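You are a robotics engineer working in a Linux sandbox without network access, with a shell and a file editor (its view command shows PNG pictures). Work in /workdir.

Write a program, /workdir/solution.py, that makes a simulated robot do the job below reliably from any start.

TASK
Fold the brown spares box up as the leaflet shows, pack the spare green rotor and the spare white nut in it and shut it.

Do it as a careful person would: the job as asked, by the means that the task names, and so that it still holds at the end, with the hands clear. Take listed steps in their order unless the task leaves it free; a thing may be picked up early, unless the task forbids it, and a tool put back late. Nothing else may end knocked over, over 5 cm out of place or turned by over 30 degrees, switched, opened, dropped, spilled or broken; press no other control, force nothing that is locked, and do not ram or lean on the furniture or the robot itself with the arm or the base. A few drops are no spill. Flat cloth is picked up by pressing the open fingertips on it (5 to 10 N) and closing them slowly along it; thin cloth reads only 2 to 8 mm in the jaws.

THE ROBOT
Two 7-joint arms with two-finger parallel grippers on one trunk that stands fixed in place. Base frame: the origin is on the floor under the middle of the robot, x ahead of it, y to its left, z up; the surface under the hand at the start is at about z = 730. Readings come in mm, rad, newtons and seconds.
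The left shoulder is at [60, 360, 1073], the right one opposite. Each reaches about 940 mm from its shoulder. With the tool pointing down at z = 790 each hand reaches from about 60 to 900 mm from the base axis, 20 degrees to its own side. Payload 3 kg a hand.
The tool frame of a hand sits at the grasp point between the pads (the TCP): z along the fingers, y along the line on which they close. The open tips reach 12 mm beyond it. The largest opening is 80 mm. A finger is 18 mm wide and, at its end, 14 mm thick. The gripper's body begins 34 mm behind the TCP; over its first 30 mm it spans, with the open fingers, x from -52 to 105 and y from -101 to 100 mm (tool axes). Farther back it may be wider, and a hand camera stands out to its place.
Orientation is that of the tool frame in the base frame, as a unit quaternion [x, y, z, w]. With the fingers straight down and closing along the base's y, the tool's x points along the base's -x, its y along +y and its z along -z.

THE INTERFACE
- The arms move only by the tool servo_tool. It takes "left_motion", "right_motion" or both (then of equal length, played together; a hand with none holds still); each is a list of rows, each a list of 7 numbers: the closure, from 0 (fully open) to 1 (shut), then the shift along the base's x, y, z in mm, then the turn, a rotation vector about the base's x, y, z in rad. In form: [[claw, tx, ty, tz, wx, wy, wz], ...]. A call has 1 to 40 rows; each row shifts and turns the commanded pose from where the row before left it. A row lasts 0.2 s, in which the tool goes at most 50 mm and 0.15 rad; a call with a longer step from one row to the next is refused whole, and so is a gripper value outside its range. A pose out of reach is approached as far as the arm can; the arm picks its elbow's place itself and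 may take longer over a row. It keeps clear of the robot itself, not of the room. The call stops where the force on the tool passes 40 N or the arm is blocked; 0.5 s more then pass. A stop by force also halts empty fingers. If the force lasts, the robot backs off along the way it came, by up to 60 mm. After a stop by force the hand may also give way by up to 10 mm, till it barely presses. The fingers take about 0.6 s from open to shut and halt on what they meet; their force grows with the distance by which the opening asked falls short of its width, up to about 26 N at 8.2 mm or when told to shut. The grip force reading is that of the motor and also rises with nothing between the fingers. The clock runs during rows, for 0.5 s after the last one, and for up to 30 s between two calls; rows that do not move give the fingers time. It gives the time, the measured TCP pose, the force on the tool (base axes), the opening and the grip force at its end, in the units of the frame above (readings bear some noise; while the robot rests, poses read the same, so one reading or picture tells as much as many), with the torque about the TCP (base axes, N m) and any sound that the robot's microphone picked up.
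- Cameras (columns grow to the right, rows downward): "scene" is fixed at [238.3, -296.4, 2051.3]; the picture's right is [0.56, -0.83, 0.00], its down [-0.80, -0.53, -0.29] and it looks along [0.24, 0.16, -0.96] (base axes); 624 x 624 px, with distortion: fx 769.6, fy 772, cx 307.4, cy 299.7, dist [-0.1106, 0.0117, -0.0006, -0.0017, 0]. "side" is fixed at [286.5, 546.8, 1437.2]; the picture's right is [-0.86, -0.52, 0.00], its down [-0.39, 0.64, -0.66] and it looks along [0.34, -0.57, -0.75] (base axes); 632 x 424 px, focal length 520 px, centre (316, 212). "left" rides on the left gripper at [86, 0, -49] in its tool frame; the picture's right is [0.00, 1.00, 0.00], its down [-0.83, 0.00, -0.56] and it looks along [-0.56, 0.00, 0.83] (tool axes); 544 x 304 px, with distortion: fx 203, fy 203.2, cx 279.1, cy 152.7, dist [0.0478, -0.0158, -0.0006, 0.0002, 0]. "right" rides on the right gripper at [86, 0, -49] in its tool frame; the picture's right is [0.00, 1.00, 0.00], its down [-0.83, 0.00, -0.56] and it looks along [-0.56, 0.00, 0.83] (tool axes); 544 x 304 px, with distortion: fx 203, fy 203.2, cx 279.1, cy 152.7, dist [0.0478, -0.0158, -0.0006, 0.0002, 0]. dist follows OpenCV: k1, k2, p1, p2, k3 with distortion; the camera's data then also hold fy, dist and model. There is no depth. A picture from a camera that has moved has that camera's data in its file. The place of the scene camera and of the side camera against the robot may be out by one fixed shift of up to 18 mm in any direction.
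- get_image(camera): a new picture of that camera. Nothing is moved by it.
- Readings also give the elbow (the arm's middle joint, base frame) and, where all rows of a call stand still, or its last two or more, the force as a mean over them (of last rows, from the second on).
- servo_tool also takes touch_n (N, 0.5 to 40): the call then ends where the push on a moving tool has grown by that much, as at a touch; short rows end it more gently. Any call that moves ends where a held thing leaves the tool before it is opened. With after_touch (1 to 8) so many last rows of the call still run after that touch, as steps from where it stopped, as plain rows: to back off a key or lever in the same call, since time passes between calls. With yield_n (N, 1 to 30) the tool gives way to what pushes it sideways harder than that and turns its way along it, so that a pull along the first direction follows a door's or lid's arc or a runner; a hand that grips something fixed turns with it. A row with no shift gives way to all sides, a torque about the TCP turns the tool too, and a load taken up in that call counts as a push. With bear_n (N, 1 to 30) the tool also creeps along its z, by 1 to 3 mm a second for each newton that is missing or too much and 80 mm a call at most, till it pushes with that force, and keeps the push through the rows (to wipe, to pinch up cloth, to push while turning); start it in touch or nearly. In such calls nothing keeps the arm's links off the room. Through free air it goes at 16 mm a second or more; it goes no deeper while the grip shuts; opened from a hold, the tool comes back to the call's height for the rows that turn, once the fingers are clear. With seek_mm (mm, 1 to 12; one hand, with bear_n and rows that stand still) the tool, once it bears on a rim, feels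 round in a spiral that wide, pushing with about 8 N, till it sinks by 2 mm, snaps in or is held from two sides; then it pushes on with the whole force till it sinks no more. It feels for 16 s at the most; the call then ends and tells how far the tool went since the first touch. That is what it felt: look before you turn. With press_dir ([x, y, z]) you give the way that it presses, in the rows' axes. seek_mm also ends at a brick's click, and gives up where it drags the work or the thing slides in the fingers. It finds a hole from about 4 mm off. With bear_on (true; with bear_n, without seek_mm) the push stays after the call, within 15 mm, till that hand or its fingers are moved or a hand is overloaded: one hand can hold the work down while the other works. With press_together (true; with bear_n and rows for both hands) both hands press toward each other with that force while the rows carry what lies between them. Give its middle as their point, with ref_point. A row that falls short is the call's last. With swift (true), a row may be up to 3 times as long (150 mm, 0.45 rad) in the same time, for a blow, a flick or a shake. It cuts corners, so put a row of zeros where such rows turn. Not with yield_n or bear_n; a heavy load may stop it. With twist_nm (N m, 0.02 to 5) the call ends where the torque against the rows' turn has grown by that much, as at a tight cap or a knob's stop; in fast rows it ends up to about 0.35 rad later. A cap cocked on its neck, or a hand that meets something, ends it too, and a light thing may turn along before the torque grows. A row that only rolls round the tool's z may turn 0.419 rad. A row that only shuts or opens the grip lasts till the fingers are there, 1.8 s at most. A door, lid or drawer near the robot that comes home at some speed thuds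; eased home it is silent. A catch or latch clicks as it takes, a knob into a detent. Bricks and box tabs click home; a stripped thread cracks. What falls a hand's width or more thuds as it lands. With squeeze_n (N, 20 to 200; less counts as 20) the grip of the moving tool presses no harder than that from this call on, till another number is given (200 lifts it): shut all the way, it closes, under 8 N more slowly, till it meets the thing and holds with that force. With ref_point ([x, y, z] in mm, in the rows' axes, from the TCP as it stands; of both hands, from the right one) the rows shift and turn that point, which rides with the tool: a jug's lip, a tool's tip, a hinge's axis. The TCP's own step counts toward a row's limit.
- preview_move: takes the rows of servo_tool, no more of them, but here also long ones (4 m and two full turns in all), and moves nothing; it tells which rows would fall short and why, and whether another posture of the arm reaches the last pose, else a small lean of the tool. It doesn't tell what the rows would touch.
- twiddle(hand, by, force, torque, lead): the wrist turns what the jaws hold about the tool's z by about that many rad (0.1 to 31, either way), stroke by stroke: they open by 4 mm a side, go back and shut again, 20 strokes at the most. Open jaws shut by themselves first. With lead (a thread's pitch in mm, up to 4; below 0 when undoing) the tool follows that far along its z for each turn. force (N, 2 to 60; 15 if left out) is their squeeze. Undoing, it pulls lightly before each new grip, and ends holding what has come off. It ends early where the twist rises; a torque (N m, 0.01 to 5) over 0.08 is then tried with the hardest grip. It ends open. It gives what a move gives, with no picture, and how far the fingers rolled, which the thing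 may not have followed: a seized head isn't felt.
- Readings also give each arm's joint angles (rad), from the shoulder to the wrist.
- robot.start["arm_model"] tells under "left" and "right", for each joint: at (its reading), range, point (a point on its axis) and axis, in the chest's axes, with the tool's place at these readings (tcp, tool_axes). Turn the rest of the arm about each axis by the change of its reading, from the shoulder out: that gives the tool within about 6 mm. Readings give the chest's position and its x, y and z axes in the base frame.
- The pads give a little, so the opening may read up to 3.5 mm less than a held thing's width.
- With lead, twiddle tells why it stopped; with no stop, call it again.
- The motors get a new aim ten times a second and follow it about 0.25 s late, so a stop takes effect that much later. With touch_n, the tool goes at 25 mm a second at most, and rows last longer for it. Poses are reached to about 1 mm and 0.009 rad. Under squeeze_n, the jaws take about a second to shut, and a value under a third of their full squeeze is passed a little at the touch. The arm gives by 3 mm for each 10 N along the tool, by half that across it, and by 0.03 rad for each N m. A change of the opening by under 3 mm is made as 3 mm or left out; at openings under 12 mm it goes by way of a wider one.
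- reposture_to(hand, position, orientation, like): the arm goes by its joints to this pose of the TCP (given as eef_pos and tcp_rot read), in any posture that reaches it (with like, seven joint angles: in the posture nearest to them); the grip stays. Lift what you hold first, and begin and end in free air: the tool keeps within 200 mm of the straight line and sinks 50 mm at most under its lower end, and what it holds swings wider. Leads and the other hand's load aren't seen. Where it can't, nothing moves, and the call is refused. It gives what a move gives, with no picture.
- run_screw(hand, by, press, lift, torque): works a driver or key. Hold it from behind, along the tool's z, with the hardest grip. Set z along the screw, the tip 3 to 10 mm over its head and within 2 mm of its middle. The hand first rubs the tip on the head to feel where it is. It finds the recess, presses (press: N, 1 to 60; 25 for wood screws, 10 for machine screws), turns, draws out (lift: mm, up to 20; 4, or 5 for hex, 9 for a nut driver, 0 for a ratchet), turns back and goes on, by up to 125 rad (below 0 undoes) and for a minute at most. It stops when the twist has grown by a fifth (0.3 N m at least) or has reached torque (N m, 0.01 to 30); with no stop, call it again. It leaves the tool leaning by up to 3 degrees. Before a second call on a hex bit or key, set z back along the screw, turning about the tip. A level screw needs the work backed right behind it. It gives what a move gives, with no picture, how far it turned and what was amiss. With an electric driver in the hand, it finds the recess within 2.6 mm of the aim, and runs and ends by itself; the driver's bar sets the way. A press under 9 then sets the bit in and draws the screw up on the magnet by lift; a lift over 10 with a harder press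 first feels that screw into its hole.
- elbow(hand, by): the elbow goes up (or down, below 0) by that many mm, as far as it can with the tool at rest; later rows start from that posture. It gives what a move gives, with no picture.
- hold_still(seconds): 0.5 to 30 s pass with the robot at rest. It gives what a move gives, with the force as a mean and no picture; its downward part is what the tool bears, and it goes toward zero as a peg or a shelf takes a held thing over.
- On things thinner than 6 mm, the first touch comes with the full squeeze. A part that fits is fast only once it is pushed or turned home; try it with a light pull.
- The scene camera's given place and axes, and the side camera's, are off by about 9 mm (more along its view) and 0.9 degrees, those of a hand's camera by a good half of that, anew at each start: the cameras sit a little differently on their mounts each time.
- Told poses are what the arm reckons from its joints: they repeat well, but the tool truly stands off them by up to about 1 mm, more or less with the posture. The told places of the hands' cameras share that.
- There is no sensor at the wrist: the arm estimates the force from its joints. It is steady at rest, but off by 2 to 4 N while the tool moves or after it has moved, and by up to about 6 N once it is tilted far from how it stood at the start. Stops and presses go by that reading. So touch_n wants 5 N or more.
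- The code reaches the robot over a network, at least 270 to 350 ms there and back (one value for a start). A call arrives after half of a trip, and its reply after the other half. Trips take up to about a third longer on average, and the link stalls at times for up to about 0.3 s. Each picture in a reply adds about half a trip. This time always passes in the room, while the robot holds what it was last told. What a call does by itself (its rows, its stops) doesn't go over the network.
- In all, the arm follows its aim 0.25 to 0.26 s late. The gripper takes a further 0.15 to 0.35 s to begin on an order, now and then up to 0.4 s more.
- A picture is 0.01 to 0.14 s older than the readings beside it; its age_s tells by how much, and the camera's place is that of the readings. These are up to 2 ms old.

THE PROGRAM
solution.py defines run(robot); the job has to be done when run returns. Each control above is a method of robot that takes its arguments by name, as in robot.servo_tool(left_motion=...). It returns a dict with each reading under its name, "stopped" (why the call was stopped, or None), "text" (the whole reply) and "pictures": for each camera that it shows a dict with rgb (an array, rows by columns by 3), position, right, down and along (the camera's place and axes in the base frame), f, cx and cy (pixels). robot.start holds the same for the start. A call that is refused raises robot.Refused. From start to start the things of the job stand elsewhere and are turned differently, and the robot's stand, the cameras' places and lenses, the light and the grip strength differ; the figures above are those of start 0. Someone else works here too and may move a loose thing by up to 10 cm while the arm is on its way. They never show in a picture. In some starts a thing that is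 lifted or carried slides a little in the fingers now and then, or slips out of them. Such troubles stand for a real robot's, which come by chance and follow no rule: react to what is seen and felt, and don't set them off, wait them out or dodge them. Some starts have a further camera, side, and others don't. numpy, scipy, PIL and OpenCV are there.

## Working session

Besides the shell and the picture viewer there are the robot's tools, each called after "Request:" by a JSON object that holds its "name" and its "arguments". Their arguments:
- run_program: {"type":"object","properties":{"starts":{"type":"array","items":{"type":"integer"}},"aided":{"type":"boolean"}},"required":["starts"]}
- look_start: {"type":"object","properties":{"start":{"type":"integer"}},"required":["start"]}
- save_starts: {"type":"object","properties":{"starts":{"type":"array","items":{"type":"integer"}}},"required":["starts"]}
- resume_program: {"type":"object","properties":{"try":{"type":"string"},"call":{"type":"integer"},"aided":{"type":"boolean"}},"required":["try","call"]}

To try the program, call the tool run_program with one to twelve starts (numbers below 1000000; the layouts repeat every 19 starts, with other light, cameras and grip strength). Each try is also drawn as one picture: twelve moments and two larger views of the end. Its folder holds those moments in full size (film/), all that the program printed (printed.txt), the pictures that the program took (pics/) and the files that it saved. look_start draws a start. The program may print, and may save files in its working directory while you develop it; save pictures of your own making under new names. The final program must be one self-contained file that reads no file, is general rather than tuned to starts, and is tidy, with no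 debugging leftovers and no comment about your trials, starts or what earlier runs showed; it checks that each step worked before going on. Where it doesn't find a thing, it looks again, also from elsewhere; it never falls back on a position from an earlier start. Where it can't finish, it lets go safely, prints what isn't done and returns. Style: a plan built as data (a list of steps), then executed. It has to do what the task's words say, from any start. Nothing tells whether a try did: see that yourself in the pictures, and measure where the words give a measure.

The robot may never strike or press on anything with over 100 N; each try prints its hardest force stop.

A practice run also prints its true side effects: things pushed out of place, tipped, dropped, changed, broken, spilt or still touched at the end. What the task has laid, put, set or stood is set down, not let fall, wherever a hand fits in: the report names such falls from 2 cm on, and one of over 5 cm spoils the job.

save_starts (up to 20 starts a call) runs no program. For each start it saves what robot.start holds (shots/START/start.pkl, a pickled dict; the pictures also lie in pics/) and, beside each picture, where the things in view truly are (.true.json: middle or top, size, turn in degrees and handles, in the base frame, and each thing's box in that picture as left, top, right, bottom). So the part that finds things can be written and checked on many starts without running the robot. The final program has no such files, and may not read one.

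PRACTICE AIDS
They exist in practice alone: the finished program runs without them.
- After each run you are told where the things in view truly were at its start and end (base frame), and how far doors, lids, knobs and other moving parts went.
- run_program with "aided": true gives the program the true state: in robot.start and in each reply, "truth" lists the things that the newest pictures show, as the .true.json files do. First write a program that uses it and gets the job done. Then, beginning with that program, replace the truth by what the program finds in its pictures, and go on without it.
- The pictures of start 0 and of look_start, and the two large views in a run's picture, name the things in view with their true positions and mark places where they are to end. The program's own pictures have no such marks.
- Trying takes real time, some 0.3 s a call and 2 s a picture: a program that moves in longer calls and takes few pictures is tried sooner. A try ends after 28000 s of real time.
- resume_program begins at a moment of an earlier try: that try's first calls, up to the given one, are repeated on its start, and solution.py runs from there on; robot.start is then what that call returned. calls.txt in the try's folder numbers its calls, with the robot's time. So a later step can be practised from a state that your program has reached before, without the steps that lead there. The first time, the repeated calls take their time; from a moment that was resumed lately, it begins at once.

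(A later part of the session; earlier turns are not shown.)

Request:
{"name": "run_program", "arguments": {"starts": [70,71,72,73,74,75]}}

```text
start 70: the program ran to its end; ended at 695 s after 291 calls; force stops 0; side effects: none; picture: runs/132_start70/film.png
truly, at the start (base frame, mm): brown spares box middle [591.0, -103.0, 731.0], turned -16.0 degrees; spare green rotor middle [571.0, -460.0, 746.0], turned -115.0 degrees; brown spares box inside top [591.0, -101.0, 733.0], turned -16.0 degrees; spare white nut middle [521.0, -378.0, 743.0], turned -145.0 degrees; grey tray middle [556.0, -429.0, 735.0], turned -145.0 degrees; brown spares box inner wall middle [543.0, -263.0, 731.0], turned to 0.0 degrees (shut 90.0, open 0.0); brown spares box back wall middle [623.0, 6.0, 731.0], turned to -0.0 degrees (shut 90.0, open 0.0); brown spares box left front ear middle [443.0, -179.0, 731.0], turned to -0.0 degrees (shut 90.0, open 0.0); brown spares box wall top middle [551.0, -238.0, 731.0], turned to -0.0 degrees (shut 90.0, open 0.0); brown spares box lid middle [654.0, 110.0, 731.0], turned to 0.0 degrees (shut 90.0, open 0.0); brown spares box right back ear middle [738.0, -29.0, 731.0], turned to 0.0 degrees (shut 90.0, open 0.0); brown spares box right lid wing middle [761.0, 81.0, 731.0], turned to 0.0 degrees (shut 90.0, open 0.0); brown spares box front wall middle [559.0, -211.0, 731.0], turned to -0.0 degrees (shut 90.0, open 0.0); brown spares box left back ear middle [507.0, 40.0, 731.0], turned to 0.0 degrees (shut 90.0, open 0.0); brown spares box left lid wing middle [548.0, 144.0, 731.0], turned to 0.0 degrees (shut 90.0, open 0.0); brown spares box right side middle [707.0, -137.0, 731.0], turned to 0.0 degrees (shut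 90.0, open 0.0)
truly, at the end (base frame, mm): brown spares box middle [551.0, 2.0, 731.0], turned -3.0 degrees; spare green rotor middle [527.0, 1.0, 745.0], turned -46.0 degrees; brown spares box inside top [551.0, 3.0, 733.0], turned -3.0 degrees; spare white nut middle [605.0, 3.0, 742.0], turned -99.0 degrees; brown spares box wall top middle [547.0, -84.0, 779.0], turned to 91.4 degrees (shut 90.0, open 0.0); brown spares box front wall middle [546.0, -88.0, 756.0], turned to 89.4 degrees (shut 90.0, open 0.0); brown spares box inner wall middle [547.0, -80.0, 756.0], turned to 87.8 degrees (shut 90.0, open 0.0); brown spares box lid flap middle [547.0, -76.0, 753.0], turned to 85.0 degrees (shut 90.0, open 0.0); brown spares box right front ear middle [614.0, -87.0, 755.0], turned to 89.6 degrees (shut 90.0, open 0.0); brown spares box left front ear middle [479.0, -81.0, 756.0], turned to 89.6 degrees (shut 90.0, open 0.0); brown spares box lid middle [551.0, 9.0, 776.0], turned to 94.7 degrees (shut 90.0, open 0.0); brown spares box right lid wing middle [643.0, 2.0, 757.0], turned to 90.9 degrees (shut 90.0, open 0.0); brown spares box right side middle [647.0, -3.0, 756.0], turned to 90.2 degrees (shut 90.0, open 0.0); brown spares box left lid wing middle [460.0, 11.0, 757.0], turned to 91.4 degrees (shut 90.0, open 0.0); brown spares box left side middle [455.0, 7.0, 756.0], turned to 90.0 degrees (shut 90.0, open 0.0); brown spares box back wall middle [555.0, 92.0, 756.0], turned to 87.6 degrees (shut 90.0, open 0.0)
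truly, parts that move: brown spares box inner wall turns from 90 (shut) to 0 (open) degrees: 0 at the start, -1.5 to 108.5 on the way, 87.8 at the end; brown spares box back wall turns from 90 (shut) to 0 (open) degrees: -0 at the start, -0.2 to 90.5 on the way, 87.6 at the end; brown spares box left front ear turns from 90 (shut) to 0 (open) degrees: -0 at the start, -78.9 to 167.7 on the way, 89.6 at the end; brown spares box wall top turns from 90 (shut) to 0 (open) degrees: -0 at the start, -0.9 to 91.4 on the way, 91.4 at the end; brown spares box lid turns from 90 (shut) to 0 (open) degrees: 0 at the start, -1.2 to 94.7 on the way, 94.7 at the end; brown spares box right back ear turns from 90 (shut) to 0 (open) degrees: 0 at the start, -77.4 to 166.8 on the way, 89.4 at the end; brown spares box right lid wing turns from 90 (shut) to 0 (open) degrees: 0 at the start, 0 to 172 on the way, 90.9 at the end; brown spares box front wall turns from 90 (shut) to 0 (open) degrees: -0 at the start, -0 to 91.5 on the way, 89.4 at the end
The box is folded, packed and shut.

start 71: the program ran to its end; ended at 698 s after 294 calls; force stops 1, the hardest at 43 N; side effects: none; picture: runs/132_start71/film.png
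truly, at the start (base frame, mm): brown spares box middle [500.0, 12.0, 731.0], turned -13.0 degrees; spare green rotor middle [583.0, -353.0, 746.0], turned -113.0 degrees; brown spares box inside top [501.0, 14.0, 733.0], turned -13.0 degrees; spare white nut middle [530.0, -273.0, 743.0], turned -143.0 degrees; grey tray middle [567.0, -322.0, 735.0], turned -143.0 degrees; brown spares box inner wall middle [462.0, -151.0, 731.0], turned to 0.0 degrees (shut 90.0, open 0.0); brown spares box wall top middle [468.0, -125.0, 731.0], turned to -0.0 degrees (shut 90.0, open 0.0); brown spares box right front ear middle [592.0, -127.0, 731.0], turned to -0.0 degrees (shut 90.0, open 0.0); brown spares box front wall middle [475.0, -98.0, 731.0], turned to -0.0 degrees (shut 90.0, open 0.0); brown spares box back wall middle [526.0, 122.0, 731.0], turned to -0.0 degrees (shut 90.0, open 0.0); brown spares box right back ear middle [643.0, 94.0, 731.0], turned to 0.0 degrees (shut 90.0, open 0.0); brown spares box lid middle [551.0, 228.0, 731.0], turned to 0.0 degrees (shut 90.0, open 0.0); brown spares box right lid wing middle [659.0, 206.0, 731.0], turned to 0.0 degrees (shut 90.0, open 0.0); brown spares box right side middle [618.0, -15.0, 731.0], turned to 0.0 degrees (shut 90.0, open 0.0); brown spares box left back ear middle [409.0, 149.0, 731.0], turned to 0.0 degrees (shut 90.0, open 0.0); brown spares box left front ear middle [357.0, -72.0, 731.0], turned to -0.0 degrees (shut 90.0, open 0.0)
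truly, at the end (base frame, mm): brown spares box middle [540.0, 49.0, 731.0], turned -2.0 degrees; spare green rotor middle [512.0, 46.0, 745.0], turned -80.0 degrees; brown spares box inside top [540.0, 51.0, 733.0], turned -2.0 degrees; spare white nut middle [594.0, 50.0, 742.0], turned -132.0 degrees; brown spares box wall top middle [537.0, -37.0, 779.0], turned to 91.4 degrees (shut 90.0, open 0.0); brown spares box front wall middle [537.0, -40.0, 756.0], turned to 89.4 degrees (shut 90.0, open 0.0); brown spares box inner wall middle [537.0, -33.0, 756.0], turned to 87.8 degrees (shut 90.0, open 0.0); brown spares box lid flap middle [538.0, -29.0, 753.0], turned to 86.4 degrees (shut 90.0, open 0.0); brown spares box right front ear middle [605.0, -39.0, 756.0], turned to 89.6 degrees (shut 90.0, open 0.0); brown spares box left front ear middle [470.0, -35.0, 756.0], turned to 89.6 degrees (shut 90.0, open 0.0); brown spares box lid middle [540.0, 55.0, 776.0], turned to 93.6 degrees (shut 90.0, open 0.0); brown spares box right lid wing middle [632.0, 49.0, 758.0], turned to 91.1 degrees (shut 90.0, open 0.0); brown spares box right side middle [637.0, 46.0, 756.0], turned to 89.7 degrees (shut 90.0, open 0.0); brown spares box left lid wing middle [449.0, 56.0, 758.0], turned to 91.1 degrees (shut 90.0, open 0.0); brown spares box left side middle [444.0, 52.0, 756.0], turned to 89.7 degrees (shut 90.0, open 0.0); brown spares box back wall middle [543.0, 138.0, 756.0], turned to 88.6 degrees (shut 90.0, open 0.0)
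truly, parts that move: brown spares box inner wall turns from 90 (shut) to 0 (open) degrees: 0 at the start, -1.7 to 109.1 on the way, 87.8 at the end; brown spares box wall top turns from 90 (shut) to 0 (open) degrees: -0 at the start, -0.8 to 91.4 on the way, 91.4 at the end; brown spares box right front ear turns from 90 (shut) to 0 (open) degrees: -0 at the start, -77.3 to 164.8 on the way, 89.6 at the end; brown spares box front wall turns from 90 (shut) to 0 (open) degrees: -0 at the start, -0 to 93 on the way, 89.4 at the end; brown spares box back wall turns from 90 (shut) to 0 (open) degrees: -0 at the start, -0.2 to 90.5 on the way, 88.6 at the end; brown spares box right back ear turns from 90 (shut) to 0 (open) degrees: 0 at the start, -77.3 to 168.8 on the way, 89.5 at the end; brown spares box lid turns from 90 (shut) to 0 (open) degrees: 0 at the start, -1.2 to 93.6 on the way, 93.6 at the end; brown spares box right lid wing turns from 90 (shut) to 0 (open) degrees: 0 at the start, 0 to 172 on the way, 91.1 at the end
The box is folded, packed and shut.

start 72: the program ran to its end; ended at 712 s after 296 calls; force stops 1, the hardest at 44 N; side effects: none; picture: runs/132_start72/film.png
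truly, at the start (base frame, mm): brown spares box middle [593.0, -70.0, 731.0], turned -13.0 degrees; spare green rotor middle [511.0, -347.0, 746.0], turned -64.0 degrees; brown spares box inside top [594.0, -69.0, 733.0], turned -13.0 degrees; spare white nut middle [416.0, -334.0, 743.0], turned -94.0 degrees; brown spares box back wall middle [618.0, 40.0, 731.0], turned to -0.0 degrees (shut 90.0, open 0.0); grey tray middle [478.0, -338.0, 735.0], turned -94.0 degrees; brown spares box left back ear middle [500.0, 66.0, 731.0], turned to 0.0 degrees (shut 90.0, open 0.0); brown spares box lid middle [641.0, 146.0, 731.0], turned to 0.0 degrees (shut 90.0, open 0.0); brown spares box left side middle [475.0, -44.0, 731.0], turned to 0.0 degrees (shut 90.0, open 0.0); brown spares box left lid wing middle [534.0, 173.0, 731.0], turned to 0.0 degrees (shut 90.0, open 0.0); brown spares box right back ear middle [735.0, 13.0, 731.0], turned to 0.0 degrees (shut 90.0, open 0.0); brown spares box right side middle [711.0, -97.0, 731.0], turned to 0.0 degrees (shut 90.0, open 0.0); brown spares box right lid wing middle [750.0, 125.0, 731.0], turned to 0.0 degrees (shut 90.0, open 0.0); brown spares box inner wall middle [557.0, -234.0, 731.0], turned to -0.0 degrees (shut 90.0, open 0.0); brown spares box left front ear middle [451.0, -156.0, 731.0], turned to -0.0 degrees (shut 90.0, open 0.0); brown spares box front wall middle [569.0, -181.0, 731.0], turned to -0.0 degrees (shut 90.0, open 0.0)
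truly, at the end (base frame, mm): brown spares box middle [532.0, 4.0, 731.0], turned -2.0 degrees; spare green rotor middle [510.0, 2.0, 745.0], turned -33.0 degrees; brown spares box inside top [532.0, 5.0, 733.0], turned -2.0 degrees; spare white nut middle [588.0, 3.0, 742.0], turned -65.0 degrees; brown spares box wall top middle [529.0, -82.0, 779.0], turned to 90.6 degrees (shut 90.0, open 0.0); brown spares box front wall middle [529.0, -86.0, 756.0], turned to 89.4 degrees (shut 90.0, open 0.0); brown spares box inner wall middle [529.0, -78.0, 756.0], turned to 88.6 degrees (shut 90.0, open 0.0); brown spares box lid flap middle [529.0, -75.0, 754.0], turned to 87.0 degrees (shut 90.0, open 0.0); brown spares box right front ear middle [597.0, -85.0, 756.0], turned to 89.6 degrees (shut 90.0, open 0.0); brown spares box left front ear middle [462.0, -80.0, 756.0], turned to 89.6 degrees (shut 90.0, open 0.0); brown spares box lid middle [533.0, 10.0, 776.0], turned to 93.0 degrees (shut 90.0, open 0.0); brown spares box right lid wing middle [624.0, 4.0, 758.0], turned to 91.1 degrees (shut 90.0, open 0.0); brown spares box right side middle [629.0, 0.0, 756.0], turned to 89.4 degrees (shut 90.0, open 0.0); brown spares box left lid wing middle [441.0, 11.0, 758.0], turned to 91.4 degrees (shut 90.0, open 0.0); brown spares box left side middle [436.0, 7.0, 756.0], turned to 89.4 degrees (shut 90.0, open 0.0); brown spares box back wall middle [536.0, 93.0, 756.0], turned to 89.0 degrees (shut 90.0, open 0.0)
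truly, parts that move: brown spares box back wall turns from 90 (shut) to 0 (open) degrees: -0 at the start, -0.3 to 90.5 on the way, 89 at the end; brown spares box left back ear turns from 90 (shut) to 0 (open) degrees: 0 at the start, -78.9 to 169.3 on the way, 89.5 at the end; brown spares box lid turns from 90 (shut) to 0 (open) degrees: 0 at the start, -1.3 to 93 on the way, 93 at the end; brown spares box left side turns from 90 (shut) to 0 (open) degrees: 0 at the start, 0 to 161.4 on the way, 89.4 at the end; brown spares box left lid wing turns from 90 (shut) to 0 (open) degrees: 0 at the start, 0 to 172 on the way, 91.4 at the end; brown spares box right back ear turns from 90 (shut) to 0 (open) degrees: 0 at the start, -77.5 to 168.2 on the way, 89.5 at the end; brown spares box right side turns from 90 (shut) to 0 (open) degrees: 0 at the start, 0 to 160.7 on the way, 89.4 at the end; brown spares box right lid wing turns from 90 (shut) to 0 (open) degrees: 0 at the start, 0 to 172 on the way, 91.1 at the end
The box is folded, packed and shut.

start 73: the program ran to its end; ended at 742 s after 317 calls; force stops 0; side effects: none; picture: runs/132_start73/film.png
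truly, at the start (base frame, mm): brown spares box middle [474.0, 76.0, 731.0], turned 14.0 degrees; spare green rotor middle [504.0, -333.0, 746.0], turned -25.0 degrees; brown spares box inside top [474.0, 78.0, 733.0], turned 14.0 degrees; spare white nut middle [422.0, -383.0, 743.0], turned -55.0 degrees; grey tray middle [473.0, -348.0, 735.0], turned -55.0 degrees; brown spares box left side middle [357.0, 46.0, 731.0], turned to 0.0 degrees (shut 90.0, open 0.0); brown spares box left front ear middle [385.0, -65.0, 731.0], turned to -0.0 degrees (shut 90.0, open 0.0); brown spares box front wall middle [502.0, -34.0, 731.0], turned to -0.0 degrees (shut 90.0, open 0.0); brown spares box left back ear middle [330.0, 156.0, 731.0], turned to 0.0 degrees (shut 90.0, open 0.0); brown spares box wall top middle [508.0, -60.0, 731.0], turned to -0.0 degrees (shut 90.0, open 0.0); brown spares box back wall middle [446.0, 186.0, 731.0], turned to -0.0 degrees (shut 90.0, open 0.0); brown spares box inner wall middle [515.0, -86.0, 731.0], turned to -0.0 degrees (shut 90.0, open 0.0); brown spares box right side middle [591.0, 106.0, 731.0], turned to 0.0 degrees (shut 90.0, open 0.0); brown spares box right front ear middle [619.0, -6.0, 731.0], turned to -0.0 degrees (shut 90.0, open 0.0); brown spares box right back ear middle [563.0, 215.0, 731.0], turned to 0.0 degrees (shut 90.0, open 0.0); brown spares box left lid wing middle [312.0, 266.0, 731.0], turned to 0.0 degrees (shut 90.0, open 0.0)
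truly, at the end (base frame, mm): brown spares box middle [530.0, 10.0, 731.0], turned -1.0 degrees; spare green rotor middle [510.0, 14.0, 745.0], turned 3.0 degrees; brown spares box inside top [530.0, 12.0, 733.0], turned -1.0 degrees; spare white nut middle [587.0, 14.0, 742.0], turned -5.0 degrees; brown spares box wall top middle [528.0, -76.0, 780.0], turned to 88.8 degrees (shut 90.0, open 0.0); brown spares box front wall middle [528.0, -79.0, 756.0], turned to 89.4 degrees (shut 90.0, open 0.0); brown spares box inner wall middle [528.0, -72.0, 756.0], turned to 90.4 degrees (shut 90.0, open 0.0); brown spares box lid flap middle [528.0, -68.0, 753.0], turned to 87.1 degrees (shut 90.0, open 0.0); brown spares box right front ear middle [595.0, -77.0, 756.0], turned to 89.6 degrees (shut 90.0, open 0.0); brown spares box left front ear middle [461.0, -74.0, 756.0], turned to 89.6 degrees (shut 90.0, open 0.0); brown spares box lid middle [530.0, 16.0, 776.0], turned to 92.9 degrees (shut 90.0, open 0.0); brown spares box right lid wing middle [622.0, 11.0, 758.0], turned to 91.0 degrees (shut 90.0, open 0.0); brown spares box right side middle [627.0, 8.0, 756.0], turned to 89.4 degrees (shut 90.0, open 0.0); brown spares box left lid wing middle [438.0, 15.0, 758.0], turned to 91.3 degrees (shut 90.0, open 0.0); brown spares box left side middle [433.0, 12.0, 756.0], turned to 89.4 degrees (shut 90.0, open 0.0); brown spares box back wall middle [532.0, 100.0, 756.0], turned to 89.2 degrees (shut 90.0, open 0.0)
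truly, parts that move: brown spares box left side turns from 90 (shut) to 0 (open) degrees: 0 at the start, 0 to 161.6 on the way, 89.4 at the end; brown spares box left front ear turns from 90 (shut) to 0 (open) degrees: -0 at the start, -78.9 to 167.9 on the way, 89.6 at the end; brown spares box front wall turns from 90 (shut) to 0 (open) degrees: -0 at the start, -0 to 91.5 on the way, 89.4 at the end; brown spares box left back ear turns from 90 (shut) to 0 (open) degrees: 0 at the start, -78.9 to 168.7 on the way, 89.5 at the end; brown spares box wall top turns from 90 (shut) to 0 (open) degrees: -0 at the start, -0.9 to 90.7 on the way, 88.8 at the end; brown spares box back wall turns from 90 (shut) to 0 (open) degrees: -0 at the start, -0.3 to 90.5 on the way, 89.2 at the end; brown spares box inner wall turns from 90 (shut) to 0 (open) degrees: -0 at the start, -1.2 to 111 on the way, 90.4 at the end; brown spares box right side turns from 90 (shut) to 0 (open) degrees: 0 at the start, 0 to 160.9 on the way, 89.4 at the end
The box is folded, packed and shut.

start 74: the program ran to its end; ended at 806 s after 352 calls; force stops 2, the hardest at 40 N; side effects: none; picture: runs/132_start74/film.png
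truly, at the start (base frame, mm): brown spares box middle [509.0, 45.0, 731.0], turned -10.0 degrees; spare green rotor middle [492.0, -372.0, 746.0], turned -103.0 degrees; brown spares box inside top [510.0, 47.0, 733.0], turned -10.0 degrees; spare white nut middle [426.0, -303.0, 743.0], turned -133.0 degrees; grey tray middle [471.0, -345.0, 735.0], turned -133.0 degrees; brown spares box left side middle [390.0, 66.0, 731.0], turned to 0.0 degrees (shut 90.0, open 0.0); brown spares box left front ear middle [371.0, -48.0, 731.0], turned to -0.0 degrees (shut 90.0, open 0.0); brown spares box front wall middle [490.0, -66.0, 731.0], turned to -0.0 degrees (shut 90.0, open 0.0); brown spares box left back ear middle [410.0, 177.0, 731.0], turned to 0.0 degrees (shut 90.0, open 0.0); brown spares box wall top middle [486.0, -93.0, 731.0], turned to -0.0 degrees (shut 90.0, open 0.0); brown spares box back wall middle [528.0, 157.0, 731.0], turned to -0.0 degrees (shut 90.0, open 0.0); brown spares box inner wall middle [481.0, -120.0, 731.0], turned to -0.0 degrees (shut 90.0, open 0.0); brown spares box right side middle [628.0, 25.0, 731.0], turned to 0.0 degrees (shut 90.0, open 0.0); brown spares box right front ear middle [609.0, -88.0, 731.0], turned to -0.0 degrees (shut 90.0, open 0.0); brown spares box left lid wing middle [438.0, 285.0, 731.0], turned to 0.0 degrees (shut 90.0, open 0.0); brown spares box right back ear middle [647.0, 136.0, 731.0], turned to 0.0 degrees (shut 90.0, open 0.0)
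truly, at the end (base frame, mm): brown spares box middle [532.0, 1.0, 731.0], turned -2.0 degrees; spare green rotor middle [508.0, -4.0, 745.0], turned -58.0 degrees; brown spares box inside top [532.0, 2.0, 733.0], turned -2.0 degrees; spare white nut middle [588.0, 3.0, 742.0], turned -114.0 degrees; brown spares box wall top middle [529.0, -85.0, 780.0], turned to 87.8 degrees (shut 90.0, open 0.0); brown spares box lid flap middle [529.0, -77.0, 764.0], turned to 87.9 degrees (shut 90.0, open 0.0); brown spares box front wall middle [529.0, -89.0, 756.0], turned to 89.4 degrees (shut 90.0, open 0.0); brown spares box inner wall middle [529.0, -82.0, 756.0], turned to 91.4 degrees (shut 90.0, open 0.0); brown spares box right front ear middle [597.0, -87.0, 756.0], turned to 89.6 degrees (shut 90.0, open 0.0); brown spares box left front ear middle [462.0, -83.0, 756.0], turned to 89.6 degrees (shut 90.0, open 0.0); brown spares box lid middle [532.0, 8.0, 781.0], turned to 91.5 degrees (shut 90.0, open 0.0); brown spares box right lid wing middle [623.0, 2.0, 763.0], turned to 90.6 degrees (shut 90.0, open 0.0); brown spares box left lid wing middle [440.0, 7.0, 763.0], turned to 90.8 degrees (shut 90.0, open 0.0); brown spares box right side middle [628.0, -2.0, 756.0], turned to 89.4 degrees (shut 90.0, open 0.0); brown spares box left side middle [435.0, 3.0, 756.0], turned to 89.4 degrees (shut 90.0, open 0.0); brown spares box back wall middle [534.0, 91.0, 756.0], turned to 87.3 degrees (shut 90.0, open 0.0)
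truly, parts that move: brown spares box left side turns from 90 (shut) to 0 (open) degrees: 0 at the start, 0 to 161.7 on the way, 89.4 at the end; brown spares box left front ear turns from 90 (shut) to 0 (open) degrees: -0 at the start, -78.9 to 168 on the way, 89.6 at the end; brown spares box front wall turns from 90 (shut) to 0 (open) degrees: -0 at the start, -0 to 91.5 on the way, 89.4 at the end; brown spares box left back ear turns from 90 (shut) to 0 (open) degrees: 0 at the start, -78.9 to 170.4 on the way, 89.4 at the end; brown spares box wall top turns from 90 (shut) to 0 (open) degrees: -0 at the start, -0.9 to 90.6 on the way, 87.8 at the end; brown spares box back wall turns from 90 (shut) to 0 (open) degrees: -0 at the start, -0.2 to 90.5 on the way, 87.3 at the end; brown spares box inner wall turns from 90 (shut) to 0 (open) degrees: -0 at the start, -1 to 119.9 on the way, 91.4 at the end; brown spares box right side turns from 90 (shut) to 0 (open) degrees: 0 at the start, 0 to 160.8 on the way, 89.4 at the end
The box is folded, packed and shut.

start 75: the program ran to its end; ended at 699 s after 296 calls; force stops 1, the hardest at 40 N; side effects: none; picture: runs/132_start75/film.png
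truly, at the start (base frame, mm): brown spares box middle [582.0, -29.0, 731.0], turned 32.0 degrees; spare green rotor middle [496.0, -350.0, 746.0], turned 123.0 degrees; brown spares box inside top [581.0, -27.0, 733.0], turned 32.0 degrees; spare white nut middle [592.0, -351.0, 743.0], turned 93.0 degrees; grey tray middle [530.0, -354.0, 735.0], turned 93.0 degrees; brown spares box back wall middle [521.0, 67.0, 731.0], turned to -0.0 degrees (shut 90.0, open 0.0); brown spares box lid middle [464.0, 159.0, 731.0], turned to 0.0 degrees (shut 90.0, open 0.0); brown spares box left back ear middle [420.0, 3.0, 731.0], turned to 0.0 degrees (shut 90.0, open 0.0); brown spares box left lid wing middle [369.0, 102.0, 731.0], turned to 0.0 degrees (shut 90.0, open 0.0); brown spares box right back ear middle [624.0, 131.0, 731.0], turned to 0.0 degrees (shut 90.0, open 0.0); brown spares box right lid wing middle [556.0, 220.0, 731.0], turned to 0.0 degrees (shut 90.0, open 0.0); brown spares box left side middle [480.0, -93.0, 731.0], turned to 0.0 degrees (shut 90.0, open 0.0); brown spares box lid flap middle [409.0, 246.0, 731.0], turned to 0.0 degrees (shut 90.0, open 0.0); brown spares box right side middle [684.0, 36.0, 731.0], turned to 0.0 degrees (shut 90.0, open 0.0); brown spares box left front ear middle [541.0, -190.0, 731.0], turned to -0.0 degrees (shut 90.0, open 0.0); brown spares box front wall middle [642.0, -125.0, 731.0], turned to -0.0 degrees (shut 90.0, open 0.0)
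truly, at the end (base frame, mm): brown spares box middle [531.0, -6.0, 731.0], turned -4.0 degrees; spare green rotor middle [496.0, 1.0, 745.0], turned 160.0 degrees; brown spares box inside top [532.0, -5.0, 733.0], turned -4.0 degrees; spare white nut middle [585.0, -13.0, 742.0], turned 131.0 degrees; brown spares box wall top middle [526.0, -92.0, 779.0], turned to 91.0 degrees (shut 90.0, open 0.0); brown spares box front wall middle [526.0, -96.0, 756.0], turned to 89.4 degrees (shut 90.0, open 0.0); brown spares box inner wall middle [526.0, -88.0, 756.0], turned to 88.2 degrees (shut 90.0, open 0.0); brown spares box lid flap middle [527.0, -84.0, 753.0], turned to 86.0 degrees (shut 90.0, open 0.0); brown spares box right front ear middle [593.0, -96.0, 756.0], turned to 89.6 degrees (shut 90.0, open 0.0); brown spares box left front ear middle [459.0, -88.0, 756.0], turned to 89.6 degrees (shut 90.0, open 0.0); brown spares box lid middle [532.0, 0.0, 776.0], turned to 93.9 degrees (shut 90.0, open 0.0); brown spares box right lid wing middle [623.0, -8.0, 757.0], turned to 91.1 degrees (shut 90.0, open 0.0); brown spares box right side middle [628.0, -13.0, 756.0], turned to 89.5 degrees (shut 90.0, open 0.0); brown spares box left lid wing middle [440.0, 3.0, 757.0], turned to 91.6 degrees (shut 90.0, open 0.0); brown spares box left side middle [435.0, 0.0, 756.0], turned to 89.5 degrees (shut 90.0, open 0.0); brown spares box back wall middle [537.0, 83.0, 756.0], turned to 88.3 degrees (shut 90.0, open 0.0)
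truly, parts that move: brown spares box back wall turns from 90 (shut) to 0 (open) degrees: -0 at the start, -0.2 to 90.5 on the way, 88.3 at the end; brown spares box lid turns from 90 (shut) to 0 (open) degrees: 0 at the start, -1.2 to 93.9 on the way, 93.9 at the end; brown spares box left back ear turns from 90 (shut) to 0 (open) degrees: 0 at the start, -78.9 to 168.3 on the way, 89.6 at the end; brown spares box left lid wing turns from 90 (shut) to 0 (open) degrees: 0 at the start, 0 to 172 on the way, 91.6 at the end; brown spares box right back ear turns from 90 (shut) to 0 (open) degrees: 0 at the start, -77.5 to 168.6 on the way, 89.6 at the end; brown spares box right lid wing turns from 90 (shut) to 0 (open) degrees: 0 at the start, 0 to 172 on the way, 91.1 at the end; brown spares box left side turns from 90 (shut) to 0 (open) degrees: 0 at the start, 0 to 161.5 on the way, 89.5 at the end; brown spares box lid flap turns from 90 (shut) to 0 (open) degrees: 0 at the start, 0 to 134 on the way, 86 at the end
The box is folded, packed and shut.
```

View /workdir/runs/132_start74/film.png

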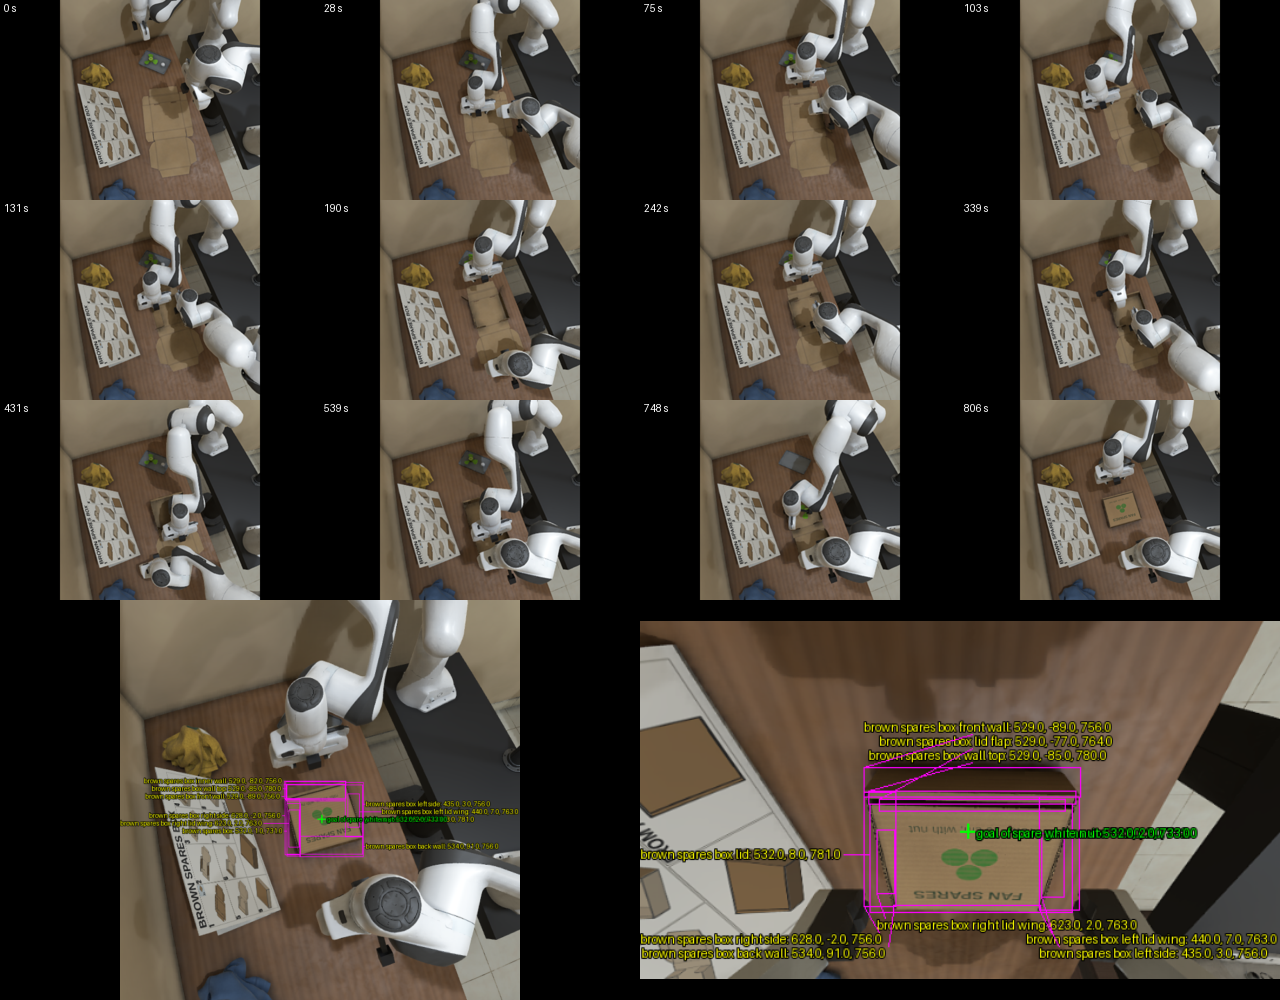

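```bash
cd /workdir; cp solution.py my/final_132.py; tail -n 42 runs/132_start74/calls.txt | awk '{printf "%s:%s:%s ",$1,$2,substr($4,1,3)}'; echo; echo; tail -n 26 runs/132_start75/calls.txt | awk '{printf "%s:%s:%s ",$1,$2,substr($4,1,3)}'
```

```text
311:716.5:rep 312:718.1:ser 313:718.5:get 314:718.9:get 315:723.1:rep 316:723.5:get 317:725.5:rep 318:725.9:get 319:727.2:rep 320:732.0:ser 321:734.8:ser 322:735.7:ser 323:736.8:ser 324:739.4:ser 325:742.0:ser 326:747.8:ser 327:750.2:ser 328:752.4:ser 329:753.9:ser 330:757.2:rep 331:759.3:rep 332:762.2:ser 333:762.6:get 334:763.1:get 335:766.2:rep 336:768.6:ser 337:770.5:ser 338:773.4:ser 339:780.4:ser 340:782.9:ser 341:786.1:ser 342:788.5:ser 343:790.2:ser 344:792.5:ser 345:794.7:ser 346:796.8:ser 347:798.2:ser 348:800.9:rep 349:803.0:rep 350:804.9:ser 351:805.2:get 352:805.7:get 

271:644.3:ser 272:646.5:ser 273:648.1:ser 274:652.0:rep 275:653.6:rep 276:655.5:ser 277:656.0:get 278:656.6:get 279:659.7:rep 280:661.8:ser 281:663.7:ser 282:666.2:ser 283:673.0:ser 284:675.4:ser 285:678.7:ser 286:681.2:ser 287:682.8:ser 288:685.2:ser 289:687.4:ser 290:689.5:ser 291:691.0:ser 292:693.6:rep 293:695.8:rep 294:697.7:ser 295:698.0:get 296:698.6:get 
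```

```bash
cd /workdir && md5sum solution.py my/final_132.py && wc -l solution.py && ls
```

```text
727b43a458ad36680a77ba1ad21874af  solution.py
727b43a458ad36680a77ba1ad21874af  my/final_132.py
1240 solution.py
B
__pycache__
build.py
card.py
dry.py
kin.py
lib.py
my
pics
prim.py
runs
shots
solution.py
src
start0
```

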